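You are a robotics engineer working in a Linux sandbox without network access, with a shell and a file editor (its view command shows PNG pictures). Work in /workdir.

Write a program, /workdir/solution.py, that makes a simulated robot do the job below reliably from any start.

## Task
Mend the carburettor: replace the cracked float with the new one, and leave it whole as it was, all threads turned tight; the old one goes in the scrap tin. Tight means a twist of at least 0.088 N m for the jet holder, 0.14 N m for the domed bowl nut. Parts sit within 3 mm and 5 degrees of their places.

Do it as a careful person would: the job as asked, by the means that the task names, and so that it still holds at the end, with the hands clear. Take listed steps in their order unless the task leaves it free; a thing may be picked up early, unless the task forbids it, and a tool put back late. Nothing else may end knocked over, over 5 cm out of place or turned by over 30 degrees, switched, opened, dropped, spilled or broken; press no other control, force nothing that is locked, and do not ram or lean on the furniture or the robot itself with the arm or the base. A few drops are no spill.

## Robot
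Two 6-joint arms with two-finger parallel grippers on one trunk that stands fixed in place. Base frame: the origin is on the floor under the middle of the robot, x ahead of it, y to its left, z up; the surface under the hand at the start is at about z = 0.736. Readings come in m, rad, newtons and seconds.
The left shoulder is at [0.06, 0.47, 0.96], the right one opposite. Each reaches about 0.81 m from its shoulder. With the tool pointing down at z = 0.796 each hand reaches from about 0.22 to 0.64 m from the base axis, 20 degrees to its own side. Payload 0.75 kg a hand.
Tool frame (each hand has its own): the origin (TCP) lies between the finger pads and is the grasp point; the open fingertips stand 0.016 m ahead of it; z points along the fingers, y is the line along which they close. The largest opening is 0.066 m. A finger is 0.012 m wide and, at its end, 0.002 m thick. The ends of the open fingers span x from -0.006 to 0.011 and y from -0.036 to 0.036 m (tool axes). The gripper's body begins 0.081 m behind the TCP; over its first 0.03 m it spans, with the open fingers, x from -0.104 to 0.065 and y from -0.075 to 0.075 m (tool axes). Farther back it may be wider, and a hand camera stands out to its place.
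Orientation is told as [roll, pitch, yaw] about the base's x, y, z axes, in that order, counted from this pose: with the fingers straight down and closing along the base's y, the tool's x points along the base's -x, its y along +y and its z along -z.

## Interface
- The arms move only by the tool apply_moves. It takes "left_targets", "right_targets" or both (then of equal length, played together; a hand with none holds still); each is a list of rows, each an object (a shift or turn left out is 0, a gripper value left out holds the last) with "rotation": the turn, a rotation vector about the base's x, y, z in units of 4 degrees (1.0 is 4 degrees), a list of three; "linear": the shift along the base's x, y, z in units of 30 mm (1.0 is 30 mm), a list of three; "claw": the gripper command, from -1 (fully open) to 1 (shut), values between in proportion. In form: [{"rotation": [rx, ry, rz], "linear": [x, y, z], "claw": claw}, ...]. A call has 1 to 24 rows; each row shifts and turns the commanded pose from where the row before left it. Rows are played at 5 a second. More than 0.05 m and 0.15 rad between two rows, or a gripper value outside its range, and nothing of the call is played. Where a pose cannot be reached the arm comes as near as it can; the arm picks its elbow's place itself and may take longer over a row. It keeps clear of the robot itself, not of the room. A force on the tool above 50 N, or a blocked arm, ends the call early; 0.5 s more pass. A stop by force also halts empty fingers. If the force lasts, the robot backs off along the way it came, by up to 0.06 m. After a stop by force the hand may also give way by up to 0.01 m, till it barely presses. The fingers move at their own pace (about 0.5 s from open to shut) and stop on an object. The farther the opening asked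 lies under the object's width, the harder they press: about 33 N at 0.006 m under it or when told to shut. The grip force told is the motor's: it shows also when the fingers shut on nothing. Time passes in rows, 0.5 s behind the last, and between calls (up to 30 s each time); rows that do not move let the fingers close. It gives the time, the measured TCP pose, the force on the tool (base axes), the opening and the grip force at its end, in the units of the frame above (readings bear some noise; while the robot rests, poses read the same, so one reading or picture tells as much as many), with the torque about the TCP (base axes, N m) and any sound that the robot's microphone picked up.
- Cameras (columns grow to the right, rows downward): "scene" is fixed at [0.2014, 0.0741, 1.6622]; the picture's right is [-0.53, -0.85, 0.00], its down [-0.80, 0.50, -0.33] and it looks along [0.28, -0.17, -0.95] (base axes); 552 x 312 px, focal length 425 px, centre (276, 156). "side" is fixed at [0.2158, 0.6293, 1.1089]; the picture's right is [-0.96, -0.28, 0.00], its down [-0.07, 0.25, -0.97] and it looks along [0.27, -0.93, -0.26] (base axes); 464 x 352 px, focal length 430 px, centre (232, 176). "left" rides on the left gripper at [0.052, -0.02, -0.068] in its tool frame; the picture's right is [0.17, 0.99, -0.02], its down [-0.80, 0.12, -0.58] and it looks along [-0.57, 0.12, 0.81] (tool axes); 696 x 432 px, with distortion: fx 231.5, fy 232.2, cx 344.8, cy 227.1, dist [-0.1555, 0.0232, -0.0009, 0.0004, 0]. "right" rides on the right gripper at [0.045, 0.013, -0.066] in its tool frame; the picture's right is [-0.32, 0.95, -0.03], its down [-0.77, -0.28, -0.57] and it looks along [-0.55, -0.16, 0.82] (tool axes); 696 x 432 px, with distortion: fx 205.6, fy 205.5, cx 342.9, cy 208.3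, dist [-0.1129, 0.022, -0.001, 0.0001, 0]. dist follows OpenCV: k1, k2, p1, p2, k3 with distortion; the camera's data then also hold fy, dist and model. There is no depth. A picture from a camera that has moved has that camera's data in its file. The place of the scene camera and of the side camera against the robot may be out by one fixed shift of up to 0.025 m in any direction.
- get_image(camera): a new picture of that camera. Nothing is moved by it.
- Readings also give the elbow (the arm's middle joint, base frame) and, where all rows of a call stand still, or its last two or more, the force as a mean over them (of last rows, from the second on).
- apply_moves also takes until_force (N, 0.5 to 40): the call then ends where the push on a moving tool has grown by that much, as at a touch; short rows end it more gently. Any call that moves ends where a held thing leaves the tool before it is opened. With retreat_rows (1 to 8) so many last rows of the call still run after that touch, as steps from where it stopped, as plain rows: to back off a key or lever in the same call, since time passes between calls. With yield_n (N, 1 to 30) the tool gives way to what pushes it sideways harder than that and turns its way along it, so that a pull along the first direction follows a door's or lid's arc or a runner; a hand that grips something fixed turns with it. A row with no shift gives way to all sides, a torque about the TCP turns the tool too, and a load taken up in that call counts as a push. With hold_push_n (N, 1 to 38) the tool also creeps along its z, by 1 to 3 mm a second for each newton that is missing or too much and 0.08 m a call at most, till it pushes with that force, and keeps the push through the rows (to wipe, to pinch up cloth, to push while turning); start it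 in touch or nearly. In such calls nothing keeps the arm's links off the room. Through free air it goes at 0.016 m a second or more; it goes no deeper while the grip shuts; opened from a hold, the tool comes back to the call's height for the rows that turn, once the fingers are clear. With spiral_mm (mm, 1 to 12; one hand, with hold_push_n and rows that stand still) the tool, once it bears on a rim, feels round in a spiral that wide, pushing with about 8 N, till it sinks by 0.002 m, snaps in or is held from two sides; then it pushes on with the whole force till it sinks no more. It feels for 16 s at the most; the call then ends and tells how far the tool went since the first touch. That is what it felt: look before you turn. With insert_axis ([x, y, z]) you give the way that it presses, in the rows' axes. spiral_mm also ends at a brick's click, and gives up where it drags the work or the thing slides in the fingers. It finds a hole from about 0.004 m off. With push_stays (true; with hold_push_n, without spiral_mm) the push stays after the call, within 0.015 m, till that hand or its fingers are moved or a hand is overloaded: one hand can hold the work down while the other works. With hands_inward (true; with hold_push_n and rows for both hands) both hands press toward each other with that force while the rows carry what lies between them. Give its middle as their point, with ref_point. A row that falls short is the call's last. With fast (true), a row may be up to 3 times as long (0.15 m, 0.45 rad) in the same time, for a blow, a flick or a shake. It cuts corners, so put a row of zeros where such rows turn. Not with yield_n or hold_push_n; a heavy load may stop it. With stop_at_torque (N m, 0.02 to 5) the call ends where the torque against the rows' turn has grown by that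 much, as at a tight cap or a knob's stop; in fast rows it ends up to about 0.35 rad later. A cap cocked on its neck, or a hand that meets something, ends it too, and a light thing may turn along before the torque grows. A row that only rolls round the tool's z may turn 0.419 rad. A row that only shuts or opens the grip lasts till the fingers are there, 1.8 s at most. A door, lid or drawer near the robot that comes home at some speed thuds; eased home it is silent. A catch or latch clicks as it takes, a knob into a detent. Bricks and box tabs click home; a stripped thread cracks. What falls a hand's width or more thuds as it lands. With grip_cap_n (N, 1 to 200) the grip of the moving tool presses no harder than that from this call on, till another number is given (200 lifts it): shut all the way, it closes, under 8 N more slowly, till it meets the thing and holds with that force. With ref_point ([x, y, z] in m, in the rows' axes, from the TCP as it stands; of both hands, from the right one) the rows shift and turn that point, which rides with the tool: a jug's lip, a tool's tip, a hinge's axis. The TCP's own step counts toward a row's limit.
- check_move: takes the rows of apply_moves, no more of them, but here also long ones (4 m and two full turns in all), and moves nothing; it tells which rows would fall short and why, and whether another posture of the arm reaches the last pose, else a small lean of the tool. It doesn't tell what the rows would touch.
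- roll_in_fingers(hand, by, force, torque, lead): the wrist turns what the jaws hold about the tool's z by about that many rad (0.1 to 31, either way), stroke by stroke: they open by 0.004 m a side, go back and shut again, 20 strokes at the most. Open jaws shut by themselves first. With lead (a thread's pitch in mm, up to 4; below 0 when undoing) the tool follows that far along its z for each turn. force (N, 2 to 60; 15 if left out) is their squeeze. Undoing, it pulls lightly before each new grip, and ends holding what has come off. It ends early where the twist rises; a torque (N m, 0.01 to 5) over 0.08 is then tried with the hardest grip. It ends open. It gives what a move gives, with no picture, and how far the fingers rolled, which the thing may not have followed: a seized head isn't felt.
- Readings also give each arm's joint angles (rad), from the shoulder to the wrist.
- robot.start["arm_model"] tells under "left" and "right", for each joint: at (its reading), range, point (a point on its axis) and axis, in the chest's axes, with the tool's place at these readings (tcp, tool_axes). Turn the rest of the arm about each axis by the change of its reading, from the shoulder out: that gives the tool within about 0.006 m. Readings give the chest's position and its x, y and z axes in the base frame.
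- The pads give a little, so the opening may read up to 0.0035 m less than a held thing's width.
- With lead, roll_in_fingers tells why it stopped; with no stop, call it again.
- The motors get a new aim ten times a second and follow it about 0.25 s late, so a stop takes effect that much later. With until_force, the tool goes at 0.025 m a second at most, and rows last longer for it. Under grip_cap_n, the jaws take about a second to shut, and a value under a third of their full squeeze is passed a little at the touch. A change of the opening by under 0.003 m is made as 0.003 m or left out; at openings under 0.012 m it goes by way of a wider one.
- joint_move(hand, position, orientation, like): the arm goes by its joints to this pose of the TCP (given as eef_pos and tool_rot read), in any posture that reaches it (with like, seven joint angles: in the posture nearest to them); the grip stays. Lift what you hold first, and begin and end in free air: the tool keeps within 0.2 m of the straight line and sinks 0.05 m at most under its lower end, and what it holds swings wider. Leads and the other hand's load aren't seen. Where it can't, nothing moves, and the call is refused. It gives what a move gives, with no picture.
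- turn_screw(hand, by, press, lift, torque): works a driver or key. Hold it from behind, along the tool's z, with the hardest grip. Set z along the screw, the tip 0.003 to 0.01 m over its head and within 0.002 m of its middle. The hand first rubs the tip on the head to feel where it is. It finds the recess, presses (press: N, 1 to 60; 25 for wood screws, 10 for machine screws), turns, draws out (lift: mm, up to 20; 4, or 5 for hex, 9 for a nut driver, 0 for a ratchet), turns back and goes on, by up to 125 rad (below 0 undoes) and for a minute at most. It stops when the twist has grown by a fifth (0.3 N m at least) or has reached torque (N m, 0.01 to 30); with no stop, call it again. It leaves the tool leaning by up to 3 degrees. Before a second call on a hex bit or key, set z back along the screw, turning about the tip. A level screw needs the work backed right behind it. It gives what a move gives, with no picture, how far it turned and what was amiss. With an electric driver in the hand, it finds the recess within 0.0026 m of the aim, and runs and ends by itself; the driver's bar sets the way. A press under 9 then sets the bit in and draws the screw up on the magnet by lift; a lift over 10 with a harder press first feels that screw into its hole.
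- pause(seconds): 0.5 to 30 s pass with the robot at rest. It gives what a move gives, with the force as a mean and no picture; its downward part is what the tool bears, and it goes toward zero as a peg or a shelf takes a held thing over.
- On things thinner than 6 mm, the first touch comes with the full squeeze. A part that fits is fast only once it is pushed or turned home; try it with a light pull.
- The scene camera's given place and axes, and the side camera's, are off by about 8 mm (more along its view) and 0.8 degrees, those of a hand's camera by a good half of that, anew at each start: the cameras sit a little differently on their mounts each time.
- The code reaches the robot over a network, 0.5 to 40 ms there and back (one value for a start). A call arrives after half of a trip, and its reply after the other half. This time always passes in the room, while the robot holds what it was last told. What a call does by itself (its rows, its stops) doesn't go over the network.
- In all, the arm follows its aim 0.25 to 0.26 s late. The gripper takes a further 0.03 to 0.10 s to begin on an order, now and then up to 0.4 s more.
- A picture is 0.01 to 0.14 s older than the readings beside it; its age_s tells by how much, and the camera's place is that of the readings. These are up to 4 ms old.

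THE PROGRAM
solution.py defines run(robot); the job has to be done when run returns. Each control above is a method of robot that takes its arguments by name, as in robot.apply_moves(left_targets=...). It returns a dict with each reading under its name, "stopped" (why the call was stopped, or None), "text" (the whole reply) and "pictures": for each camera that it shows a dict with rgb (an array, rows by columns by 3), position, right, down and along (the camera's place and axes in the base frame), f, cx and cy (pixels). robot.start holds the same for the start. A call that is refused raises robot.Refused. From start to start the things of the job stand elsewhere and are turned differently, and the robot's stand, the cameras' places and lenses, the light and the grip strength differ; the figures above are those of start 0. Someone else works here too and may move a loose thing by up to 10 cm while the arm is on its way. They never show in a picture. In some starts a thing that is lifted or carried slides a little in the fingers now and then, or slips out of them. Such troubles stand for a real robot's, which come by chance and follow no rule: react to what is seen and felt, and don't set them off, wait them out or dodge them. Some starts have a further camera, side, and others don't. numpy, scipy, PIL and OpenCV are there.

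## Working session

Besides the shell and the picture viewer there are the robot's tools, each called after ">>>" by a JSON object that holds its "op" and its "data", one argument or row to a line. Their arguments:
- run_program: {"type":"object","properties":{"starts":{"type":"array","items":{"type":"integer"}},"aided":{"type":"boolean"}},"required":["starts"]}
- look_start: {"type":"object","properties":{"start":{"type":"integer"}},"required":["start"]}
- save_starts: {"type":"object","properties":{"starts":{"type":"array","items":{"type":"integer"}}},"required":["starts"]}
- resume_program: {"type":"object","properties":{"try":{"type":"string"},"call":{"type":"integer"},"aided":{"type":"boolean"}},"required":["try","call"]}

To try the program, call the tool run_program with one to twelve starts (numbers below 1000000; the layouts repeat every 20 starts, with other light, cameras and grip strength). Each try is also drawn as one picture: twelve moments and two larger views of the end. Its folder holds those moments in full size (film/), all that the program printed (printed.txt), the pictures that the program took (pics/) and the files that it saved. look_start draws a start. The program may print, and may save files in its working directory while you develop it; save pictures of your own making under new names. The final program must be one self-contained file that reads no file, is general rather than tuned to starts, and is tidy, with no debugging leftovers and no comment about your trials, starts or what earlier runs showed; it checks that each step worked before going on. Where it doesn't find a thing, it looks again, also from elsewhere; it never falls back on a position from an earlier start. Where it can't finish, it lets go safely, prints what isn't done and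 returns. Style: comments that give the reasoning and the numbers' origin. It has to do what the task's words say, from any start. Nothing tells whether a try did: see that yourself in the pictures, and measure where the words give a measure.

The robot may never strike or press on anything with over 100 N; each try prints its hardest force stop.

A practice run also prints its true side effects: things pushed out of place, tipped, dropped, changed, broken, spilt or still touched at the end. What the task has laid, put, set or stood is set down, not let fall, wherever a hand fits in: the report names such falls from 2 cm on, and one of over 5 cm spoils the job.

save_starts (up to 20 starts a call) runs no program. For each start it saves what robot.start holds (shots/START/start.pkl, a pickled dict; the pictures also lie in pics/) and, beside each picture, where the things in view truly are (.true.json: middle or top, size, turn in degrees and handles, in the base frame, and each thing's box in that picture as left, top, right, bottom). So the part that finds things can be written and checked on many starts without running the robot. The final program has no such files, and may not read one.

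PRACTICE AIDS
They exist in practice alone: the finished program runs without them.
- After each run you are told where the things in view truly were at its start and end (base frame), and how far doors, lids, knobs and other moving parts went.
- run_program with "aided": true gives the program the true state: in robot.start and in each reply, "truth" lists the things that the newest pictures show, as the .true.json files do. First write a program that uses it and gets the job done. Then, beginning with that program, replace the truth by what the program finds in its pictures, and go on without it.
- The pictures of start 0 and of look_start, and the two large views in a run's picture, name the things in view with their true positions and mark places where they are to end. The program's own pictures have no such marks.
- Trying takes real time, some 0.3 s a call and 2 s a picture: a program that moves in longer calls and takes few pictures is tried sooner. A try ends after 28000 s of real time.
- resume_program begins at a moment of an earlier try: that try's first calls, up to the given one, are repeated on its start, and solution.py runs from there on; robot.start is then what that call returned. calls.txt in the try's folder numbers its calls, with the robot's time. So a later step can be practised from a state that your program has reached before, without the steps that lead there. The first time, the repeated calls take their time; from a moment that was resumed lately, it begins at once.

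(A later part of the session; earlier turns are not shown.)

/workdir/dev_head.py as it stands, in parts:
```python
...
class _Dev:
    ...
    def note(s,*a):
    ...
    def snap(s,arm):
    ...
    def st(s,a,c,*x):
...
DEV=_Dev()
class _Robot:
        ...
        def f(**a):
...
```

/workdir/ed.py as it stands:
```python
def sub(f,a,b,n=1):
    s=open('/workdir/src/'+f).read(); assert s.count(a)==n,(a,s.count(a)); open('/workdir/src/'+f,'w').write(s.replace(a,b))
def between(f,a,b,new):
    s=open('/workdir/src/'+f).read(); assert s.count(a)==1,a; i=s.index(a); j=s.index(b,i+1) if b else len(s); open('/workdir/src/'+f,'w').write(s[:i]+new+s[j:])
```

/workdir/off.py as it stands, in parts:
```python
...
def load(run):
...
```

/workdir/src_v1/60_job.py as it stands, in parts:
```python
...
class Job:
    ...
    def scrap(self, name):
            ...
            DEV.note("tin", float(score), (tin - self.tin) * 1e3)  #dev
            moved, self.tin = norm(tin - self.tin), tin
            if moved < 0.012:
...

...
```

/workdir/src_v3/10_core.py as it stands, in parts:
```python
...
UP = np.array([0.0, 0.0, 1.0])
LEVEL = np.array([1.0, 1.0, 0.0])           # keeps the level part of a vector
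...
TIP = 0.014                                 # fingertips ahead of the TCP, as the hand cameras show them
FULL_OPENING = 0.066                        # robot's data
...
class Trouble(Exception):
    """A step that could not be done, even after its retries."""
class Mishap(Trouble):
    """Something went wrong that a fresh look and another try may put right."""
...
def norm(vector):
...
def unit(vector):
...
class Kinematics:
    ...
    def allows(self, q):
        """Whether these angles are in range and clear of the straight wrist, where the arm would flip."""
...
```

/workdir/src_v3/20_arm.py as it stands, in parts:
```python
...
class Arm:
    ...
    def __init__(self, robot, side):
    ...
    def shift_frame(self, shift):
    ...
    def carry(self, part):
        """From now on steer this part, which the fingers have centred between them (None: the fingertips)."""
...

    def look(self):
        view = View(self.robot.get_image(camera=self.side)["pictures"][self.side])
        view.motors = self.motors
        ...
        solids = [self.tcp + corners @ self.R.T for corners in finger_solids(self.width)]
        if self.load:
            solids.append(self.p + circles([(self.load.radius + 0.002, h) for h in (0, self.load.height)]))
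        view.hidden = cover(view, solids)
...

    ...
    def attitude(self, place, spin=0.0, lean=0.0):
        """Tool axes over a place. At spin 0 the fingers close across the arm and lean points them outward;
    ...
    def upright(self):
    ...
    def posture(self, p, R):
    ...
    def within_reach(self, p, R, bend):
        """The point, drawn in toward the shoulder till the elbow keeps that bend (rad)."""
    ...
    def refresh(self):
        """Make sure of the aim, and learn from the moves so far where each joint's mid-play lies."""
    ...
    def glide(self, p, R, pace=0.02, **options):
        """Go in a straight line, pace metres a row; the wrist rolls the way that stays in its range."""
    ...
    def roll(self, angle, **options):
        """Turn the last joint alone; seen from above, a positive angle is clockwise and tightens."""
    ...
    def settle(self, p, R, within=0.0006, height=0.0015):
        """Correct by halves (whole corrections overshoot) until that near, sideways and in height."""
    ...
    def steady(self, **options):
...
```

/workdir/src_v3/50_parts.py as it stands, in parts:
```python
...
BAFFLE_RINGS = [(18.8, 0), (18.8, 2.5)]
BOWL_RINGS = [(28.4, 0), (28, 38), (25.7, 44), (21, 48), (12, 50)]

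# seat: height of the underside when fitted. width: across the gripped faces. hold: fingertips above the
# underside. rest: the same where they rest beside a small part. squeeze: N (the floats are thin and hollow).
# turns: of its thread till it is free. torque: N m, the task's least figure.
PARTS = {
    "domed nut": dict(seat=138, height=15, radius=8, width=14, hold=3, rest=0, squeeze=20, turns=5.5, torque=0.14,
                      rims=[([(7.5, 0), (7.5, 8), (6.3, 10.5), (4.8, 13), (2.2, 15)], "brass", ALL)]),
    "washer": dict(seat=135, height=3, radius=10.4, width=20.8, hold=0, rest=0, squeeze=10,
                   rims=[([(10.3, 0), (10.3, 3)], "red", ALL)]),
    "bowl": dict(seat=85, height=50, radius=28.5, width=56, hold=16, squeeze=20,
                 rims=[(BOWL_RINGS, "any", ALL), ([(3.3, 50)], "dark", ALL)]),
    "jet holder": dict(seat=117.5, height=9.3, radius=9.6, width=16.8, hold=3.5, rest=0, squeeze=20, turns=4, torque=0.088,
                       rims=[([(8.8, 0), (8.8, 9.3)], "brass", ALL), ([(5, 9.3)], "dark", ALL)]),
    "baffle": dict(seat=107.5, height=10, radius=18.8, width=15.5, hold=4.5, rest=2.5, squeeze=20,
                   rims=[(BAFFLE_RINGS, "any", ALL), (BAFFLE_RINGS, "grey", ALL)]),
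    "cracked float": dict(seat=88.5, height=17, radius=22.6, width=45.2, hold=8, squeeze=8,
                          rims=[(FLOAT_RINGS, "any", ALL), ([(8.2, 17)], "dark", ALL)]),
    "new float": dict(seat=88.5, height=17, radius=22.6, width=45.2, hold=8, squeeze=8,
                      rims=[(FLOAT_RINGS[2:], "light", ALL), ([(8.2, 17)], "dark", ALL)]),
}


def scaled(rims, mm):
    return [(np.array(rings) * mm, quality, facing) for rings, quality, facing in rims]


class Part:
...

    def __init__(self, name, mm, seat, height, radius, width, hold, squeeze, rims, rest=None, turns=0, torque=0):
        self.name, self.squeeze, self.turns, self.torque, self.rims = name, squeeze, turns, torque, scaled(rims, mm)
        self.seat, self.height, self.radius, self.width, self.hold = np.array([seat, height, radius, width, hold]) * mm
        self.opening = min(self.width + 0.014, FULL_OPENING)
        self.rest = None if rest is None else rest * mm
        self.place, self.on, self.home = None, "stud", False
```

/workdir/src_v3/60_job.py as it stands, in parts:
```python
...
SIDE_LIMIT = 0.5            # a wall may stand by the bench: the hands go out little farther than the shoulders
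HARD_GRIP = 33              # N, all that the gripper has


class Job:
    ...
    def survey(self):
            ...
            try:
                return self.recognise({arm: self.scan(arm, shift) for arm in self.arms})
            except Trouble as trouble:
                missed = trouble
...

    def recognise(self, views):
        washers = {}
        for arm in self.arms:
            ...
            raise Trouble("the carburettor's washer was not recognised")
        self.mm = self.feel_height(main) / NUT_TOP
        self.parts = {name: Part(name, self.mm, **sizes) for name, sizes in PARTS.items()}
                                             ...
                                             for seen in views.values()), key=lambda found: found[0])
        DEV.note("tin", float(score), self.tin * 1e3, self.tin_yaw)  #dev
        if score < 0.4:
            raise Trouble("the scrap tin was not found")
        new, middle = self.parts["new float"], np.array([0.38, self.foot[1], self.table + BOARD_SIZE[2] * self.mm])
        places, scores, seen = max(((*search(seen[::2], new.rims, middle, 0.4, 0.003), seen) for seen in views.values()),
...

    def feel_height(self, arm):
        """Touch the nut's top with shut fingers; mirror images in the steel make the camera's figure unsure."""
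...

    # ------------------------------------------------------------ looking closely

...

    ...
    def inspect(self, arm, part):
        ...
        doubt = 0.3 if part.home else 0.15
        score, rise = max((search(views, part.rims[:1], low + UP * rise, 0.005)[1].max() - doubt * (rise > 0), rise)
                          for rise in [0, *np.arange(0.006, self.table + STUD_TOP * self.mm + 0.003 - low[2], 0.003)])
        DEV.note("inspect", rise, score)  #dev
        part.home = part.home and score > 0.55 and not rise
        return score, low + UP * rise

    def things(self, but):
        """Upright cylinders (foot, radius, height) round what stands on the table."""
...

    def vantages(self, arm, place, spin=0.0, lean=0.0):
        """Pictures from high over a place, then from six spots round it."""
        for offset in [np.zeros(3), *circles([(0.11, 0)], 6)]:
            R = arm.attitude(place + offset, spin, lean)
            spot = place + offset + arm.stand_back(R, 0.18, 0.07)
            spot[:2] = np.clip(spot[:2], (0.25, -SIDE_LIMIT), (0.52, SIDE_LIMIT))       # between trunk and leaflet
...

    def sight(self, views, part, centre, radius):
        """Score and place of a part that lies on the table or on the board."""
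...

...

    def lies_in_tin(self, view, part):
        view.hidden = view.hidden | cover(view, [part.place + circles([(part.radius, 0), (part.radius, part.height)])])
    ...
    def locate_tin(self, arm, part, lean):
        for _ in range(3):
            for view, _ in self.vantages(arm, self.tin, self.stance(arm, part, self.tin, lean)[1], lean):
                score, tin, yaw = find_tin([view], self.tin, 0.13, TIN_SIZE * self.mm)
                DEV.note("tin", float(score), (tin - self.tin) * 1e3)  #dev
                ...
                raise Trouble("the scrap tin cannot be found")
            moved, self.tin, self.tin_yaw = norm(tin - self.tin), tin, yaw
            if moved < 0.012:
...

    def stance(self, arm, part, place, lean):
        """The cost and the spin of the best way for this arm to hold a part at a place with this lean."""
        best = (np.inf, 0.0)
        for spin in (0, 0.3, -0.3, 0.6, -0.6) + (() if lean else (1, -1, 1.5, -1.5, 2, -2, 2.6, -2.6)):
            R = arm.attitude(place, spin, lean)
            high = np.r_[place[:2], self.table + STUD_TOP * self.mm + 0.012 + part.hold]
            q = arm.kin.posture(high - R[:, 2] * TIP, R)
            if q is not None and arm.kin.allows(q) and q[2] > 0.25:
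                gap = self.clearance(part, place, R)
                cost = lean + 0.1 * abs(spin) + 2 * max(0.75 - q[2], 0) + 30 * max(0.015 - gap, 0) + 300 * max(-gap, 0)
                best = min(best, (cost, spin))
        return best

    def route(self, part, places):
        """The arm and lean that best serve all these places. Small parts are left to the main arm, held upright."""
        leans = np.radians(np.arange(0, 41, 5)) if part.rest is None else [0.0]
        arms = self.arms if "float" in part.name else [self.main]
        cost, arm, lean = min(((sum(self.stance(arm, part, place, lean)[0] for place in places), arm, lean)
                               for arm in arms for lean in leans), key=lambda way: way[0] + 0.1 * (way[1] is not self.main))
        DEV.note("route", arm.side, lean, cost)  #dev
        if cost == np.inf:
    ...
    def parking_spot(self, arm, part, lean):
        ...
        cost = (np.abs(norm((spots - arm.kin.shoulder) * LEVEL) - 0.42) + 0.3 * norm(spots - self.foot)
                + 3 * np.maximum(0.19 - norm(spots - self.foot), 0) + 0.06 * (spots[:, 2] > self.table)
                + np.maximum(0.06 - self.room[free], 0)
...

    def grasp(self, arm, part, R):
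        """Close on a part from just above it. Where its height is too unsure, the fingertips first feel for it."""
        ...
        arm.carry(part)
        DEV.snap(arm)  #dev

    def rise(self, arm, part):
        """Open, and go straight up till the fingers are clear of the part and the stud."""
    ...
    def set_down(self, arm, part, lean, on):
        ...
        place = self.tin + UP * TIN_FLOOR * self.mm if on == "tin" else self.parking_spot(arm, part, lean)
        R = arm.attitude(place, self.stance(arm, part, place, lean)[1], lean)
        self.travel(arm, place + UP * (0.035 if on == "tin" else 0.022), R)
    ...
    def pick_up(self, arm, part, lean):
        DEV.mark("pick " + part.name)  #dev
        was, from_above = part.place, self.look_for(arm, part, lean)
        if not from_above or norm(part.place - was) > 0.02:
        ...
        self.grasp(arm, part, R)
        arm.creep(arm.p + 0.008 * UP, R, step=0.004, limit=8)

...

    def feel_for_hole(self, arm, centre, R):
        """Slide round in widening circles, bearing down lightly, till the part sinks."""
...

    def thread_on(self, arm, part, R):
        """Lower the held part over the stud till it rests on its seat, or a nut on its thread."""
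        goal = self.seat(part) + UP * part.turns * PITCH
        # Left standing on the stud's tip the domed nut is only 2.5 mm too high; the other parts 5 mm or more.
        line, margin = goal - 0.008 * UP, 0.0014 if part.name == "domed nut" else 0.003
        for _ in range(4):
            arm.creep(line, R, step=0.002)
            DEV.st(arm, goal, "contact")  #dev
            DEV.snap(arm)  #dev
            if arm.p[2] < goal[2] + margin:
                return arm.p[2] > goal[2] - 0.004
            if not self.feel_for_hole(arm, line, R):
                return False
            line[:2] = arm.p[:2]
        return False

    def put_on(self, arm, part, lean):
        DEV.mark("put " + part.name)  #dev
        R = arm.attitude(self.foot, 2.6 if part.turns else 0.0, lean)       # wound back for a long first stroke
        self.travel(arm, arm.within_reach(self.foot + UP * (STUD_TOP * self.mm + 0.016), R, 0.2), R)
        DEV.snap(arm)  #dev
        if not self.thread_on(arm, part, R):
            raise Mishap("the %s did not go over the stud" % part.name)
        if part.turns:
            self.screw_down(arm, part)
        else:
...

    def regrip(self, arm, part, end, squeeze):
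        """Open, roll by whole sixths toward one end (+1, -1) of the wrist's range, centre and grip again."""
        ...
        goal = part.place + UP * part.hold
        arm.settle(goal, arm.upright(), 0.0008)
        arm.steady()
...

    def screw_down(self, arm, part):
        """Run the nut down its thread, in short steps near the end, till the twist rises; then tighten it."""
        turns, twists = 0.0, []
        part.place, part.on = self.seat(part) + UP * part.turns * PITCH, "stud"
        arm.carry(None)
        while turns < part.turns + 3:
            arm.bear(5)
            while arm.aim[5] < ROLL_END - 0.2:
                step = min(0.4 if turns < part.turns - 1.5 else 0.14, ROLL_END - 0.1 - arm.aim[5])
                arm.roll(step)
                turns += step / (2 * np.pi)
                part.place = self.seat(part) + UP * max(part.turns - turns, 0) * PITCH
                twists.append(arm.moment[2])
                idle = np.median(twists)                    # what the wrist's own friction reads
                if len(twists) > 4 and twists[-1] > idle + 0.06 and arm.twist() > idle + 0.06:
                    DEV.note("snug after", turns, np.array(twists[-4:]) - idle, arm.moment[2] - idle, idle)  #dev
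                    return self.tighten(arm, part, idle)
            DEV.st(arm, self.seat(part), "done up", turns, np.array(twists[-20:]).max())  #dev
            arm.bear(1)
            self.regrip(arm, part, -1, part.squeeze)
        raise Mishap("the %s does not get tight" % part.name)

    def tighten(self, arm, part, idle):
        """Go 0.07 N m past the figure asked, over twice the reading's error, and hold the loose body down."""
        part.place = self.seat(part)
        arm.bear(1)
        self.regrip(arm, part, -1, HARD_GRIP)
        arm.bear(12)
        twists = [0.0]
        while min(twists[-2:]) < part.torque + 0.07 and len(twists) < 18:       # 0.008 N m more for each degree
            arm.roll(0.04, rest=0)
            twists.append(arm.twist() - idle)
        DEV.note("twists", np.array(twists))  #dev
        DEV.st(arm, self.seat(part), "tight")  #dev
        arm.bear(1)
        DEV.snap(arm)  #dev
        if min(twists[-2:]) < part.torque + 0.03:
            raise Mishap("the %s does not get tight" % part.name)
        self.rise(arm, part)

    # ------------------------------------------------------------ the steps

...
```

```bash
cd /workdir && cat > e1.py <<'E'
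from ed import *
P,J='50_parts.py','60_job.py'
# ---- parts
between(P,'# seat: height of the underside','def scaled','''# seat: height of the underside when fitted. width: across the gripped faces. hold: fingertips above the
# underside. rest: the same where they come to rest beside the part. squeeze: N (the floats are thin and hollow).
# turns: of its thread till it is free. torque: N m, the task's least figure. held: what shows between the fingers.
# proof: the least score of its first rim when it sits right (a washer that hangs askew still scores 0.6).
PARTS = {
    "domed nut": dict(seat=138, height=15, radius=8, width=14, hold=3, squeeze=20, turns=5.5, torque=0.14,
                      rims=[([(7.5, 0), (7.5, 8), (6.3, 10.5), (4.8, 13), (2.2, 15)], "brass", ALL)]),
    "washer": dict(seat=135, height=3, radius=10.4, width=20.8, hold=0, squeeze=10, proof=0.8,
                   rims=[(WASHER_RINGS, "red", ALL)], held=[(WASHER_RINGS, "red", NEAR)]),
    "bowl": dict(seat=85, height=50, radius=28.5, width=56, hold=16, squeeze=20,
                 rims=[(BOWL_RINGS, "any", ALL), BOWL_HOLE], held=[BOWL_HOLE]),
    "jet holder": dict(seat=117.5, height=9.3, radius=9.6, width=16.8, hold=3.5, squeeze=20, turns=4, torque=0.088,
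                       rims=[([(8.8, 0), (8.8, 9.3)], "brass", ALL), ([(5, 9.3)], "dark", ALL)]),
    "baffle": dict(seat=107.5, height=10, radius=18.8, width=15.5, hold=4.5, rest=2.5, squeeze=20,
                   rims=[(BAFFLE_RINGS, "any", ALL), (BAFFLE_RINGS, "grey", ALL)],
                   held=[(BAFFLE_RINGS, "dark", (0.7, 1))]),
    "cracked float": dict(seat=88.5, height=17, radius=22.6, width=45.2, hold=8, squeeze=8,
                          rims=[(FLOAT_RINGS, "any", ALL), FLOAT_HOLE]),
    "new float": dict(seat=88.5, height=17, radius=22.6, width=45.2, hold=8, squeeze=8,
                      rims=[(FLOAT_RINGS[2:], "light", ALL), FLOAT_HOLE], held=[FLOAT_HOLE]),
}


''')
sub(P,'''BOWL_RINGS = [(28.4, 0), (28, 38), (25.7, 44), (21, 48), (12, 50)]
''','''BOWL_RINGS = [(28.4, 0), (28, 38), (25.7, 44), (21, 48), (12, 50)]
WASHER_RINGS = [(10.3, 0), (10.3, 3)]
BOWL_HOLE, FLOAT_HOLE = ([(3.3, 50)], "dark", ALL), ([(8.2, 17)], "dark", ALL)
''')
between(P,'    def __init__(self, name, mm, seat',None,'''    def __init__(self, name, mm, seat, height, radius, width, hold, squeeze, rims,
                 held=(), rest=0, turns=0, torque=0, proof=0.55):
        self.name, self.squeeze, self.turns, self.torque, self.proof = name, squeeze, turns, torque, proof
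        self.seat, self.height, self.radius, self.width = seat * mm, height * mm, radius * mm, width * mm
        self.hold, self.rest, self.small = hold * mm, rest * mm, hold < 5
        self.rims, self.held = scaled(rims, mm), scaled(held, mm)
        self.opening = min(self.width + 0.014, FULL_OPENING)
        self.place, self.on, self.home = None, "stud", False
''')
# ---- survey
sub(J,'''HARD_GRIP = 33              # N, all that the gripper has
''','''HARD_GRIP = 33              # N, all that the gripper has
PAD_MIDDLE = 0.002          # the pads lie this far along the tool's x; at their edge, a round part is squeezed out
''')
sub(J,'''                return self.recognise({arm: self.scan(arm, shift) for arm in self.arms})
''','''                views = {arm: self.scan(arm, shift) for arm in self.arms}
                self.find_body(views)
                self.find_things(views)
                return self.feel_heights(self.main)
''')
sub(J,'    def recognise(self, views):\n','    def find_body(self, views):\n')
between(J,'        self.mm = self.feel_height(main)','        DEV.note("tin", float(score), self.tin','''
    def size_parts(self):
        self.parts = {name: Part(name, self.mm, **sizes) for name, sizes in PARTS.items()}
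        for part in self.parts.values():
            part.place = self.seat(part)
        return self.parts["new float"]

    def find_things(self, views):
        score, self.tin, _ = max((find_tin(seen, self.foot, 0.35, TIN_SIZE * self.mm) for seen in views.values()),
                                 key=lambda found: found[0])
''')
sub(J,', self.tin * 1e3, self.tin_yaw)',', self.tin * 1e3)')
sub(J,'new, middle = self.parts["new float"], np.array','new, middle = self.size_parts(), np.array')
between(J,'    def feel_height(self, arm):','    # ------------------------------------------------------------ looking closely','''    def touch(self, arm, place):
        """The height at which the shut fingertips meet something near a place."""
        R = arm.attitude(place)
        self.travel(arm, arm.within_reach(place + 0.02 * UP, R, 0.25), R)
        arm.grip(15)
        if arm.creep(place - 0.014 * UP, R, step=0.0015) or arm.p[2] > place[2] + 0.007:
            raise Trouble("the fingers do not feel things at the height where the camera saw them")
        felt = arm.p.copy()
        DEV.st(arm, place, "touch")  #dev
        arm.bear(0)
        arm.creep(felt + 0.012 * UP, R, step=0.004, limit=8)
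        return felt[2]

    def feel_heights(self, arm):
        """Touch the nut and the table. The pictures leave heights unsure by some millimetres, and the
        slanted hand camera turns each of those into half a millimetre sideways."""
        seen, new_place = self.table + WASHER_MIDDLE * self.mm, self.parts["new float"].place
        top = self.touch(arm, self.foot + UP * NUT_TOP * self.mm)
        spot = self.parking_spot(arm, self.parts["jet holder"], 0.0)
        shift = (self.touch(arm, spot) - spot[2]) * UP
        self.foot, self.tin, self.spots = self.foot + shift, self.tin + shift, self.spots + shift
        self.table = self.foot[2]
        self.mm = (top - self.table) / NUT_TOP
        new = self.size_parts()
        new.place, new.on = new_place + shift, "table"
        # What the camera still gets wrong at the washer is its own place along the fingers.
        arm.mount = arm.mount[0] + UP * (seen - self.table - WASHER_MIDDLE * self.mm), arm.mount[1]
        DEV.note("scale", self.mm * 1e3, "camera z", (seen - self.table - WASHER_MIDDLE * self.mm) * 1e3)  #dev
        for other in self.arms:
            other.shift_frame(shift * (other is not arm))

''')
# ---- inspect, vantages, sight
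sub(J,'''        score, rise = max((search(views, part.rims[:1], low + UP * rise, 0.005)[1].max() - doubt * (rise > 0), rise)
''','''        score, rise = max((search(views, part.rims[:1], low + UP * rise, 0.02)[1].max() - doubt * (rise > 0), rise)
''')
sub(J,'part.home and score > 0.55 and not rise','part.home and score > part.proof and not rise')
sub(J,'''    def vantages(self, arm, place, spin=0.0, lean=0.0):''','''    def vantages(self, arm, place, R):''')
sub(J,'''            R = arm.attitude(place + offset, spin, lean)
''','')
between(J,'    def things(self, but):','    def vantages','''    def body(self):
        """Upright cylinders (foot, radius, height) round the carburettor's base, flanges and bowl."""
        return [(self.foot, 0.072, 0.025), (self.foot, 0.06, 0.09), (self.foot, 0.03, 0.155)]

    def things(self, but):
        loose = [(p.place, p.radius, p.height) for p in self.parts.values() if p.on == "table" and p is not but]
        return self.body() + [(self.tin, 0.066, 0.025)] + loose

''')
between(J,'    def sight(self, views, part','    def lies_in_tin','''    def sight(self, view, part, centre, radius, levels):
        """Score and place of a part that lies at one of these heights."""
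        found = []
        view.hidden = view.hidden | cover(view, [at + circles([(r, 0), (r, h)]) for at, r, h in self.body()])
        for level in levels:
            places, scores = search([view], part.rims, np.r_[centre[:2], level], radius)
            on_board = outside(places, *self.board) < part.radius / 2
            scores -= 0.1 * (on_board != (level > self.table + 0.004)) * (len(levels) > 1)
            for other in self.parts.values():
                if other is not part and other.on == "table":
                    scores[norm((places - other.place) * LEVEL) < other.radius + 0.005] = 0
            found.append((scores.max(), places[scores.argmax()]))
        score, place = max(found, key=lambda option: option[0])
        place = fit([view], part.rims, place, [0.003, 0.003, 1e-5, 0.0004])[0] if score > 0.5 else place
        DEV.note("seen", (place - part.place) * 1e3, *[float(f[0]) for f in found])  #dev
        return score, place

    def look_for(self, arm, part, lean):
        """Find a loose part 10 cm round its last place (farther from the later vantages); gives the view or None."""
        levels = self.table, self.table + BOARD_SIZE[2] * self.mm
        for view, offset in self.vantages(arm, part.place, arm.attitude(part.place, 0.0, lean)):
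            for radius in (0.015, 0.13):
                score, place = self.sight(view, part, part.place + offset * (radius > 0.1), radius, levels)
                if score > (0.7 if radius > 0.1 else 0.62):
                    part.place, part.on = place, "table"
                    return view
        return None

    def look_in_hand(self, arm, part):
        """A part may have slid along the pads as they shut or on the way: steer by where it is now."""
        view = arm.look(with_load=True)
        places, scores = search([view], part.held, arm.p, 0.006, 0.0006)
        scores[np.abs((places - arm.p) @ arm.R[:, 1]) > 0.0015] = 0
        if scores.max() > 0.5:
            part.place = fit([view], part.held, places[scores.argmax()], [0.002, 0.002, 1e-5, 0.0002], 0.0012)[0]
            DEV.note("in hand", (part.place - arm.p) @ arm.R * 1e3, scores.max(), arm.point * 1e3)  #dev
            arm.carry(part)

''')
sub('20_arm.py','    def look(self):\n','    def look(self, with_load=False):\n        """A picture with the calibrated camera\'s pose; the fingers are masked, and unless asked for, their load."""\n')
sub('20_arm.py','        if self.load:\n            solids','        if self.load and not with_load:\n            solids')
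sub(J,'self.stance(arm, part, self.tin, lean)[1], lean):\n                score, tin, yaw','self.stance(arm, part, self.tin, lean)[1]):\n                score, tin, _')
sub(J,'moved, self.tin, self.tin_yaw = norm(tin - self.tin), tin, yaw','moved, self.tin = norm(tin - self.tin), tin')
# ---- stance
between(J,'    def stance(self','    def route','''    def stance(self, arm, part, place, lean):
        """The cost and the tool axes of the best way for this arm to hold a part at a place with this lean.
        Scrap may go into the tin a little tilted: at 0.24 rad the float's edge dips by 5 mm."""
        best = (np.inf, arm.attitude(place, 0.0, lean))
        tilts = (0, 0.12, -0.12, 0.24, -0.24) if norm((place - self.tin) * LEVEL) < 0.001 else (0,)
        for tilt, spin in itertools.product(tilts, (0, 0.3, -0.3, 0.6, -0.6, 1, -1, 1.5, -1.5, 2, -2, 2.6, -2.6)):
            if lean + tilt < 0 or (lean + tilt and abs(spin) > 0.6):
                continue
            R = arm.attitude(place, spin, lean + tilt)
            postures = [arm.kin.posture(np.r_[place[:2], z] - R[:, 2] * TIP, R)
                        for z in (place[2], self.table + STUD_TOP * self.mm + 0.012 + part.hold)]
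            if all(q is not None and arm.kin.allows(q) and q[2] > 0.25 and q[4] > 0.28 for q in postures):
                gap, (low, high) = self.clearance(part, place, R), postures
                cost = (lean + tilt + 1.5 * abs(tilt) + 0.1 * abs(spin) + 2 * max(0.75 - high[2], 0)
                        + 2 * max(0.45 - low[4], 0) + 30 * max(0.015 - gap, 0) + 300 * max(-gap, 0))
                if cost < best[0]:
                    best = cost, R
        return best

''')
sub(J,'if part.rest is None else [0.0]','if not part.small else [0.0]')
sub(J,'0.06 * (spots[:, 2] > self.table)','0.06 * (spots[:, 2] > self.table + 0.004)')
# ---- grasp
between(J,'    def grasp(self','    def rise(self','''    def grip_point(self, part, R, height):
        """Where the fingertips go to hold a part at that height; nuts stay near the axis that they turn on."""
        back = PAD_MIDDLE / 3 if part.turns else PAD_MIDDLE
        # A leaning fingertip's lowest corner hangs lower, by its 8 mm half width times the lean.
        return part.place - back * unit(R[:, 0] * LEVEL) + UP * (height + 0.008 * norm(R[:2, 2]))

    def touch_down(self, arm, part, R, view):
        """Lower the open fingers till they rest beside the part. That tells how high it lies, and with it
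        where it is along the view's line of sight."""
        sighted = part.place
        for _ in range(5):
            goal = self.grip_point(part, R, part.rest)
            arm.creep(goal - 0.014 * UP, R, step=0.0015)
            arm.bear(1 if part.hold else 3)
            higher = part.place[2] + arm.p[2] - goal[2] - sighted[2]
            if abs(higher) > (0.012 if view else 0.006):
                break
            if view:
                ray = sighted + UP * part.height / 2 - view.C
                part.place = fit([view], part.rims, sighted + ray * higher / ray[2], [0.003, 0.003, 1e-5, 0.0004])[0]
                goal = self.grip_point(part, R, part.rest)
            miss = (arm.p - goal) * LEVEL @ R
            DEV.note("touched", higher * 1e3, (part.place - sighted) @ R * 1e3, "miss", miss * 1e3)  #dev
            if abs(miss[0]) < (0.0012 if part.turns else 0.002) and abs(miss[1]) < 0.002 or not part.small:
                return
            arm.creep(np.r_[goal[:2], arm.p[2] + 0.003], R, limit=8)
            arm.settle(np.r_[goal[:2], arm.p[2]], R)
        raise Mishap("the fingers did not get round the %s" % part.name)

    def grasp(self, arm, part, R, view=None):
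        """Close on a part from just above it; view is the close picture of a loose one."""
        by_touch = view or not part.hold
        arm.release(part.width + 0.009 if by_touch and part.small and not part.turns else part.opening)
        if by_touch:
            self.touch_down(arm, part, R, view)
        if not (by_touch and part.small):
            goal = self.grip_point(part, R, part.hold)
            if arm.creep(goal, R, limit=8 if by_touch else 3.5):
                arm.settle(np.r_[goal[:2], max(goal[2], arm.p[2] - 0.001)], R)
                arm.steady()
            else:
                arm.bear(0)
            DEV.st(arm, goal, "pre-grip")  #dev
            if arm.p[2] > goal[2] + 0.003 or norm((arm.p - goal) * LEVEL) > 0.0025:
                raise Mishap("the fingers did not get round the %s" % part.name)
        arm.grip(part.squeeze)
        DEV.st(arm, part.place, "gripped")  #dev
        if not -0.004 < arm.width - part.width < 0.003:     # the pads give up to 3.5 mm
            raise Mishap("the fingers missed the %s" % part.name)
        arm.carry(part)
        DEV.snap(arm)  #dev

''')
sub(J,'R = arm.attitude(place, self.stance(arm, part, place, lean)[1], lean)','R = self.stance(arm, part, place, lean)[1]')
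between(J,'        was, from_above = part.place','        arm.creep(arm.p + 0.008 * UP, R, step=0.004, limit=8)','''        was = part.place
        if not self.look_for(arm, part, lean) or norm(part.place - was) > 0.02:
            raise Mishap("the %s has been moved" % part.name)
        R = self.stance(arm, part, part.place, lean)[1]
        self.travel(arm, part.place + UP * (part.height + 0.015), R, FULL_OPENING)
        view = arm.look()
        score, place = self.sight(view, part, part.place, 0.015, [part.place[2]])
        if score < 0.55:
            raise Mishap("the %s has been moved" % part.name)
        part.place = place
        self.grasp(arm, part, R, view)
''')
# ---- insertion
between(J,'    def feel_for_hole','    def put_on','''    def thread_on(self, arm, part, R):
        """Lower the held part over the stud till it rests on its seat, or a nut on its thread.

        Sliding it about would drag the loose body or tip the part in the fingers. So where it lands too high
        it is lifted again, and tried at the likeliest spot that the landings so far have not ruled out."""
        goal = self.seat(part) + UP * part.turns * PITCH
        spots = level_grid(goal[:2] - 0.004, goal[:2] + 0.004, 0.0004, goal[2]).reshape(-1, 3)
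        chance = np.exp(-norm((spots - goal) @ R * [1, 1.5, 1]) / 0.0012)     # the fingers centre it along their y
        for _ in range(8):
            spot, above_tip = spots[chance.argmax()], self.table + STUD_TOP * self.mm + 0.004
            if arm.p[2] > above_tip + 0.002:
                arm.creep(np.r_[spot[:2], above_tip], R)
            arm.settle(np.r_[spot[:2], arm.p[2]], R, 0.0004)
            arm.creep(spot - 0.005 * UP, R, step=0.0015 if part.hold else 0.001)
            DEV.st(arm, goal, "contact", (spot - goal) * 1e3)  #dev
            DEV.snap(arm)  #dev
            # Left standing on the stud's tip the domed nut is only 2.5 mm too high; the other parts 5 mm or more.
            if arm.p[2] < goal[2] + (0.002 if part.name == "domed nut" else 0.003):
                return True
            chance *= 1 - 0.97 * np.exp(-(norm((spots - arm.p) * LEVEL) / 0.0016) ** 4)     # the holes' slack
            arm.bear(0)
            arm.creep(arm.p + 0.003 * UP, R, limit=8)
        return False

''')
sub(J,'''        DEV.snap(arm)  #dev
        if not self.thread_on(arm, part, R):''','''        if part.held:
            self.look_in_hand(arm, part)
        DEV.snap(arm)  #dev
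        if not self.thread_on(arm, part, R):''')
# ---- threads
between(J,'    def regrip(self','        arm.settle(goal, arm.upright(), 0.0008)','''    def regrip(self, arm, part, end, squeeze, back=0.0):
        """Open, roll by whole sixths toward one end (+1, -1) of the wrist's range, centre and grip again."""
        strayed, R = norm((arm.p - self.foot) * LEVEL), arm.upright()
        if strayed > 0.0035:                # the loose body may have been dragged along: look where it is now
            DEV.note("strayed", strayed * 1e3)  #dev
            self.rise(arm, part)
            self.locate_body(arm)
            part.place = np.r_[self.foot[:2], part.place[2]]
            arm.glide(arm.p, R)
            arm.release(part.opening + 0.004)
            arm.creep(part.place + UP * part.hold, R)
        arm.release(part.opening + 0.004)
        arm.roll(end * SIXTH * np.floor((ROLL_END - end * arm.aim[5]) / SIXTH), fast=True)
        arm.refresh()
        goal = part.place + UP * part.hold - back * arm.upright()[:, 0]
''')
between(J,'    def screw_down(self','    # ------------------------------------------------------------ the steps','''    def screw_down(self, arm, part):
        """Run the nut down its thread, in short steps near the end, till the twist rises; then tighten it."""
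        turns, twists, start = 0.0, [], self.seat(part)[2] + part.turns * PITCH
        while turns < part.turns + 3:
            arm.bear(5)
            snug = False
            while arm.aim[5] < ROLL_END - 0.2 and not snug:
                step = min(0.4 if turns < part.turns - 1.5 else 0.14, ROLL_END - 0.1 - arm.aim[5])
                arm.roll(step)
                turns += step / (2 * np.pi)
                twists.append(arm.moment[2])
                idle = np.median(twists)                    # what the wrist's own friction reads
                snug = len(twists) > 4 and twists[-1] > idle + 0.06 and arm.twist() > idle + 0.05
            DEV.st(arm, self.seat(part), "snug" if snug else "done up", turns, np.array(twists[-4:]) - idle)  #dev
            if arm.load and part.name == "domed nut" and arm.p[2] > start + 0.0014:
                raise Mishap("the domed nut did not take its thread")
            part.place, part.on = self.seat(part) + UP * max(part.turns - turns, 0) * PITCH, "stud"
            arm.carry(None)
            arm.bear(1)
            if snug and self.tighten(arm, part, idle):
                return self.rise(arm, part)
            self.regrip(arm, part, -1, part.squeeze)
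        raise Mishap("the %s does not get tight" % part.name)

    def tighten(self, arm, part, idle):
        """Turn on till three readings in a row average 0.11 N m past the figure asked (one is good to 0.02).
        It is done briskly and pressing down, because the loose body creeps round for as long as the twist lasts."""
        self.regrip(arm, part, -1, HARD_GRIP, PAD_MIDDLE)
        arm.bear(12)
        twists, reached = [0.0, 0.0], 0.0
        while reached < part.torque + 0.11 and len(twists) < (22 if reached > 0.04 else 10):
            arm.roll(0.04, rest=0)                          # the twist grows by 0.008 N m for each degree
            twists.append(arm.moment[2] - idle)
            reached = max(reached, np.mean(twists[-3:]))
        DEV.note("twists", np.array(twists[2:]))  #dev
        DEV.st(arm, self.seat(part), "tight")  #dev
        arm.bear(1)
        DEV.snap(arm)  #dev
        return reached > part.torque + 0.05

''')
E
python3 e1.py && python3 build.py dev && grep -n "tin_yaw\|feel_height\b\|\.rest\|stance(" src/60_job.py | cut -c1-140
```

```text
1634 lines
283:            for view, _ in self.vantages(arm, self.tin, self.stance(arm, part, self.tin, lean)[1]):
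334:    def stance(self, arm, part, place, lean):
357:        cost, arm, lean = min(((sum(self.stance(arm, part, place, lean)[0] for place in places), arm, lean)
377:            if self.stance(arm, part, spot, lean)[0] < lean + 0.3:
394:            goal = self.grip_point(part, R, part.rest)
403:                goal = self.grip_point(part, R, part.rest)
456:        R = self.stance(arm, part, place, lean)[1]
470:        R = self.stance(arm, part, part.place, lean)[1]
```

```bash
cd /workdir && python3 - <<'E'
from ed import *
sub('50_parts.py','([(8.2, 17)], "dark", ALL)','([(8.2, 15.3)], "dark", ALL)')
E
python3 build.py dev && cat > t_x.py <<'E'
from t_s import *
from t_e import lite
for s in (100,101,102,104,106,107,109,110,112,113,117,119):
    d=lite('024_start%d'%s); job=mkjob(d,'cp5'); t=time.time(); out=[]
    for name,goal in (('cracked float',[job.tin]),('new float',[job.seat(job.parts['new float'])]),('bowl',[job.seat(job.parts['bowl'])])):
        p=job.parts[name]; arm,lean=job.route(p,[p.place]+goal)
        out.append('%s %s %.2f '%(name[:3],arm.side,lean)+' '.join('%.2f/%.2f'%(c,np.arcsin(norm(R[:2,2]))) for c,R in [job.stance(arm,p,x,lean) for x in [p.place]+goal]))
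    job=mkjob(d,'cp0'); print(s,' | '.join(out),job.parking_spot(job.main,job.parts['jet holder'],0.)-UP*job.table,'%.1f'%(time.time()-t))
E
python3 t_x.py
```

```text
1634 lines
100 cra left 0.35 0.40/0.35 0.38/0.35 | new right 0.00 0.00/0.00 0.00/0.00 | bow right 0.00 0.00/0.00 0.00/0.00 [ 0.45 -0.31  0.  ] 4.3
101 cra left 0.35 0.36/0.35 0.35/0.35 | new right 0.00 0.26/0.00 0.00/0.00 | bow right 0.00 0.00/0.00 0.00/0.00 [ 0.48 -0.44  0.  ] 4.3
102 cra left 0.09 0.09/0.09 0.12/0.09 | new right 0.00 0.00/0.00 0.00/0.00 | bow right 0.00 0.00/0.00 0.00/0.00 [ 0.31 -0.19  0.  ] 3.6
104 cra right 0.26 0.26/0.26 0.65/0.26 | new right 0.00 0.02/0.00 0.00/0.00 | bow right 0.00 0.00/0.00 0.00/0.00 [ 0.47 -0.36  0.  ] 3.4
106 cra left 0.26 0.26/0.26 0.26/0.26 | new right 0.00 0.00/0.00 0.00/0.00 | bow right 0.00 0.00/0.00 0.00/0.00 [ 0.43 -0.27  0.  ] 3.2
107 cra left 0.00 0.00/0.00 0.04/0.00 | new right 0.00 0.00/0.00 0.00/0.00 | bow left 0.00 0.00/0.00 0.00/0.00 [0.39 0.21 0.  ] 3.7
109 cra left 0.35 0.35/0.35 0.35/0.35 | new right 0.00 0.00/0.00 0.00/0.00 | bow right 0.00 0.07/0.00 0.00/0.00 [ 0.43 -0.32  0.01] 3.6
110 cra left 0.17 0.17/0.17 0.25/0.17 | new right 0.00 0.20/0.00 0.00/0.00 | bow right 0.00 0.00/0.00 0.00/0.00 [ 0.44 -0.31  0.  ] 2.9
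112 cra left 0.35 0.39/0.35 0.38/0.35 | new right 0.00 0.00/0.00 0.00/0.00 | bow right 0.00 0.00/0.00 0.00/0.00 [ 0.43 -0.27  0.  ] 3.4
113 cra left 0.61 0.61/0.61 0.67/0.61 | new right 0.09 0.09/0.09 0.09/0.09 | bow right 0.09 0.09/0.09 0.09/0.09 [ 0.36 -0.23  0.  ] 4.2
117 cra left 0.00 0.00/0.00 0.19/0.00 | new left 0.00 0.00/0.00 0.00/0.00 | bow left 0.00 0.10/0.00 0.00/0.00 [0.41 0.39 0.  ] 4.7
119 cra left 0.17 0.17/0.17 0.17/0.17 | new right 0.00 0.00/0.00 0.00/0.00 | bow right 0.00 0.00/0.00 0.00/0.00 [ 0.44 -0.23  0.  ] 3.4
```

>>> {"op": "run_program", "data": {
  "starts": [101,102,112,113],
  "aided": true
}}

```text
start 101: the program ran to its end; ended at 2818 s after 2394 calls; force stops 0; side effects: none; picture: runs/025_start101/film.png
truly, at the start (base frame, m): carburettor body middle [0.435, -0.051, 0.806], turned -96.0 degrees; float middle [0.373, -0.168, 0.749], turned -100.0 degrees; float bowl middle [0.435, -0.051, 0.843], turned -96.0 degrees; red fibre washer middle [0.435, -0.051, 0.87], turned -96.0 degrees; domed bowl nut middle [0.435, -0.051, 0.879], turned -96.0 degrees; scrap tin top [0.467, 0.115, 0.736], turned -73.0 degrees; scrap tin middle [0.467, 0.115, 0.744], turned -73.0 degrees; carburettor parts board middle [0.401, -0.26, 0.74], turned -93.0 degrees
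truly, at the end (base frame, m): carburettor body middle [0.435, -0.051, 0.806], turned -96.0 degrees; float middle [0.435, -0.051, 0.83], turned 53.0 degrees; baffle plate middle [0.544, -0.181, 0.737], turned -36.0 degrees; float bowl middle [0.535, -0.336, 0.757], turned -129.0 degrees; red fibre washer middle [0.424, -0.247, 0.742], turned -113.0 degrees; jet holder middle [0.477, -0.497, 0.737], turned 26.0 degrees; domed bowl nut middle [0.486, -0.437, 0.74], turned -83.0 degrees; cracked float middle [0.47, 0.114, 0.745], turned -84.0 degrees; scrap tin top [0.467, 0.115, 0.736], turned -73.0 degrees; carburettor parts board middle [0.401, -0.26, 0.74], turned -93.0 degrees
Stopped: the fingers missed the baffle. Not done: baffle to the stud, jet holder to the stud, bowl to the stud, washer to the stud, domed nut to the stud.

start 102: the program ran to its end; ended at 3139 s after 2786 calls; force stops 0; side effects: none; picture: runs/025_start102/film.png
truly, at the start (base frame, m): carburettor body middle [0.345, -0.001, 0.817], turned -79.0 degrees; float middle [0.404, -0.256, 0.762], turned -23.0 degrees; float bowl middle [0.345, -0.001, 0.854], turned -79.0 degrees; red fibre washer middle [0.345, -0.001, 0.879], turned -79.0 degrees; domed bowl nut middle [0.345, -0.001, 0.888], turned -79.0 degrees; scrap tin top [0.479, 0.072, 0.75], turned -102.0 degrees; scrap tin middle [0.479, 0.072, 0.758], turned -102.0 degrees; carburettor parts board middle [0.451, -0.285, 0.754], turned -85.0 degrees
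truly, at the end (base frame, m): carburettor body middle [0.345, -0.003, 0.817], turned -82.0 degrees; float middle [0.344, -0.003, 0.841], turned 0.0 degrees; baffle plate middle [0.344, -0.003, 0.856], turned -86.0 degrees; float bowl middle [0.345, -0.002, 0.854], turned -81.0 degrees; red fibre washer middle [0.344, -0.003, 0.879], turned -97.0 degrees; jet holder middle [0.345, -0.003, 0.865], turned 40.0 degrees; domed bowl nut middle [0.345, -0.003, 0.888], turned -22.0 degrees; cracked float middle [0.48, 0.071, 0.758], turned -80.0 degrees; scrap tin top [0.479, 0.072, 0.75], turned -102.0 degrees; carburettor parts board middle [0.457, -0.282, 0.754], turned -86.0 degrees

start 112: the program ran to its end; ended at 4142 s after 3664 calls; force stops 0; side effects: none; picture: runs/025_start112/film.png
truly, at the start (base frame, m): carburettor body middle [0.389, -0.08, 0.815], turned -106.0 degrees; float middle [0.275, -0.209, 0.758], turned 126.0 degrees; float bowl middle [0.389, -0.08, 0.852], turned -106.0 degrees; red fibre washer middle [0.389, -0.08, 0.878], turned -106.0 degrees; domed bowl nut middle [0.389, -0.08, 0.887], turned -106.0 degrees; scrap tin top [0.413, 0.06, 0.745], turned -70.0 degrees; scrap tin middle [0.413, 0.06, 0.753], turned -70.0 degrees; carburettor parts board middle [0.263, -0.278, 0.75], turned -102.0 degrees; carburettor leaflet middle [0.687, -0.121, 0.874], turned -84.0 degrees
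truly, at the end (base frame, m): carburettor body middle [0.395, -0.074, 0.815], turned -118.0 degrees; float middle [0.395, -0.074, 0.838], turned 110.0 degrees; baffle plate middle [0.395, -0.074, 0.854], turned -123.0 degrees; float bowl middle [0.395, -0.075, 0.852], turned -113.0 degrees; red fibre washer middle [0.395, -0.075, 0.878], turned -155.0 degrees; domed bowl nut middle [0.395, -0.074, 0.887], turned 11.0 degrees; cracked float middle [0.419, 0.056, 0.754], turned -111.0 degrees; scrap tin top [0.416, 0.06, 0.745], turned -70.0 degrees; carburettor parts board middle [0.263, -0.277, 0.75], turned -102.0 degrees

start 113: the program ran to its end; ended at 3276 s after 2897 calls; force stops 0; side effects: none; picture: runs/025_start113/film.png
truly, at the start (base frame, m): carburettor body middle [0.478, -0.074, 0.806], turned -81.0 degrees; float middle [0.447, -0.289, 0.75], turned 30.0 degrees; float bowl middle [0.478, -0.074, 0.843], turned -81.0 degrees; red fibre washer middle [0.478, -0.074, 0.869], turned -81.0 degrees; domed bowl nut middle [0.478, -0.074, 0.878], turned -81.0 degrees; scrap tin top [0.464, 0.076, 0.738], turned -89.0 degrees; carburettor parts board middle [0.499, -0.296, 0.742], turned -82.0 degrees; scrap tin middle [0.464, 0.076, 0.747], turned -89.0 degrees
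truly, at the end (base frame, m): carburettor body middle [0.477, -0.074, 0.806], turned -82.0 degrees; float middle [0.477, -0.074, 0.83], turned 51.0 degrees; baffle plate middle [0.477, -0.074, 0.845], turned -69.0 degrees; float bowl middle [0.477, -0.073, 0.843], turned -82.0 degrees; red fibre washer middle [0.477, -0.074, 0.869], turned -63.0 degrees; jet holder middle [0.477, -0.074, 0.855], turned -51.0 degrees; domed bowl nut middle [0.477, -0.074, 0.878], turned -38.0 degrees; cracked float middle [0.464, 0.072, 0.747], turned -109.0 degrees; scrap tin top [0.464, 0.076, 0.738], turned -89.0 degrees; carburettor parts board middle [0.5, -0.296, 0.742], turned -82.0 degrees
```

```bash
cd /workdir; python3 t_e.py 025; for s in 101 102 112 113; do echo "== $s"; grep "MISHAP\|STOP\|strayed\|twists\|camera z\| touch \|RESURV" runs/025_start$s/notes.txt | cut -c1-120; done; sed -n '/CP 7/,$p' runs/025_start101/notes.txt | grep "touched\|gripped\| T \|seen" | head -24 | cut -c1-110
```

```text
101 new@1298 0.3 1.1 t1
102 new@1319 -5.0 -1.1 t0 | baf@1519 -1.9 0.1 t1 | jet@1666 -0.9 0.8 t0 | bow@2002 -2.3 -0.9 t1 | was@2216 -4.0 -0.7 t1 | dom@2392 -0.2 -0.1 t0
112 new@1380 -0.4 -1.9 t0 | baf@1567 -0.3 0.9 t1 | jet@1773 -1.4 0.6 t0 | jet@2240 -0.1 0.9 t1 | bow@2671 -0.1 -0.4 t0 | was@2839 0.7 -0.7 t1 | dom@3222 1.0 -0.7 t1
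113 new@1367 -1.0 0.4 t0 | baf@1557 -5.6 0.4 t0 | jet@1711 -1.3 -0.7 t4 | bow@2133 0.4 0.3 t0 | was@2391 -0.6 -0.4 t0 | dom@2581 1.8 -0.5 t0
== 101
 104 touch [-0.2 0.7 2.2] w0.0 F15 
 149 touch [-2.2 0.1 -2.6] w0.0 F7 
 160 scale 1.013 camera z -1.693
1428 MISHAP the baffle has been moved [ 533.31 -219.2   757.86]
1513 STOP stopped in row 8 (right hand): the held thing left the tool; the commanded pose is now the measured one
1514 MISHAP the baffle slipped out of the fingers [ 491.08 -156.21  926.27]
1634 MISHAP the fingers missed the baffle [ 519.15 -177.13  743.87]
1782 MISHAP the fingers missed the baffle [ 521.78 -177.07  743.67]
1877 MISHAP the fingers missed the baffle [ 528.78 -176.57  743.37]
1964 MISHAP the fingers missed the baffle [ 530.26 -178.58  744.14]
2053 MISHAP the fingers missed the baffle [ 531.43 -179.55  743.17]
2153 MISHAP the fingers missed the baffle [ 533.52 -182.31  743.96]
2233 MISHAP the fingers missed the baffle [ 531.82 -182.71  743.47]
2373 MISHAP the fingers missed the baffle [ 536.22 -183.73  743.23]
== 102
 103 touch [0.2 0.7 -0.5] w0.0 F12 
 147 touch [0.2 0.6 -8.3] w0.0 F14 
 158 scale 0.9919 camera z 1.318
1857 twists [0.2  0.28 0.31]
2750 twists [0.21 0.22 0.23 0.25 0.31]
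== 112
 107 touch [0.2 1.5 2.3] w0.0 F9 
 153 touch [1.1 -0.1 -3.9] w0.0 F9 
 162 scale 0.9993 camera z -1.607
 468 STOP stopped in row 2 (right hand): the held thing left the tool; the commanded pose is now the measured one
 469 MISHAP the washer slipped out of the fingers [396.33 -77.12 886.68]
2033 STOP stopped in row 2 (right hand): the held thing left the tool; the commanded pose is now the measured one
2034 MISHAP the right arm was stopped on its way [393.43 -80.88 867.64]
2531 twists [0.25 0.25 0.29]
3076 MISHAP the fingers did not get round the domed nut [ 429.18 -268.74  752.54]
3637 twists [0.2  0.16 0.2  0.19 0.24 0.23 0.3 ]
== 113
  96 touch [0.8 -0.1 -0.6] w0.0 F9 
 140 touch [-0.2 0.4 -1.2] w0.0 F9 
 150 scale 0.9928 camera z 0.6608
1969 twists [0.23 0.25 0.29]
2306 STOP stopped in row 15 (right hand): the held thing left the tool; the commanded pose is now the measured one
2307 MISHAP the washer slipped out of the fingers [ 483.77 -178.26  922.75]
2474 MISHAP the domed nut has been moved [ 359.86 -220.06  769.66]
2868 twists [0.19 0.17 0.25 0.27 0.27]
1422 seen [0.04 0.09 0.  ] 0.8206 0.694
1428 seen [0.6 7.8 0. ] 0.08932
1429      T ttor body [435, -51, 806] y-96 t0 fle plate [562, -286, 737] y-121 t0
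1445 seen [-1.8  7.8  0. ] 0.03172 -0.06107
1445 seen [ 24.59 -72.8   -0.  ] 0.8467 0.6943
1467 seen [-0.24  0.57  0.  ] 0.7897 0.6543
1473 seen [ 0.11  0.13 -0.  ] 0.8486
1500 touched -0.03541 [ 0.   -0.01  0.04] miss [-0.89 -1.37  0.  ]
1501 gripped [2.7 2.2 2.4] w16.0 F0 
1502      T ttor body [435, -51, 806] y-96 t0 fle plate [563, -286, 737] y-121 t0
1528 seen [  11.4   -6.6 -191.3] 0.1685 0.08283
1528 seen [  29.05  -21.03 -191.3 ] 0.922 0.845
1551 seen [-0.83  0.64  0.  ] 0.953 0.8729
1557 seen [3.12 1.27 0.  ] 0.7466
1578 touched 8.067 [ 4.23  1.2  -8.07] miss [-5.4  -0.74  0.  ]
1602 touched 8.194 [ 4.29  1.23 -8.19] miss [-2.35  0.57  0.  ]
1633 touched 8.79 [ 4.59  1.29 -8.79] miss [-1.94  0.03  0.  ]
1634 gripped [3.4 2.1 2.5] w0.0 F-0 
1635      T ttor body [435, -51, 806] y-96 t0 fle plate [523, -176, 737] y-44 t180
1650 seen [ 5.33  0.78 -8.79] 0.9406 0.8627
1673 seen [ 0.16 -0.04  0.  ] 0.9263 0.8833
1678 seen [2.74 0.94 0.  ] 0.7566
1701 touched 9.47 [ 4.67  1.32 -9.47] miss [-5.44 -0.93  0.  ]
1724 touched 10.57 [  5.22   1.47 -10.57] miss [-4.39  0.55  0.  ]
```

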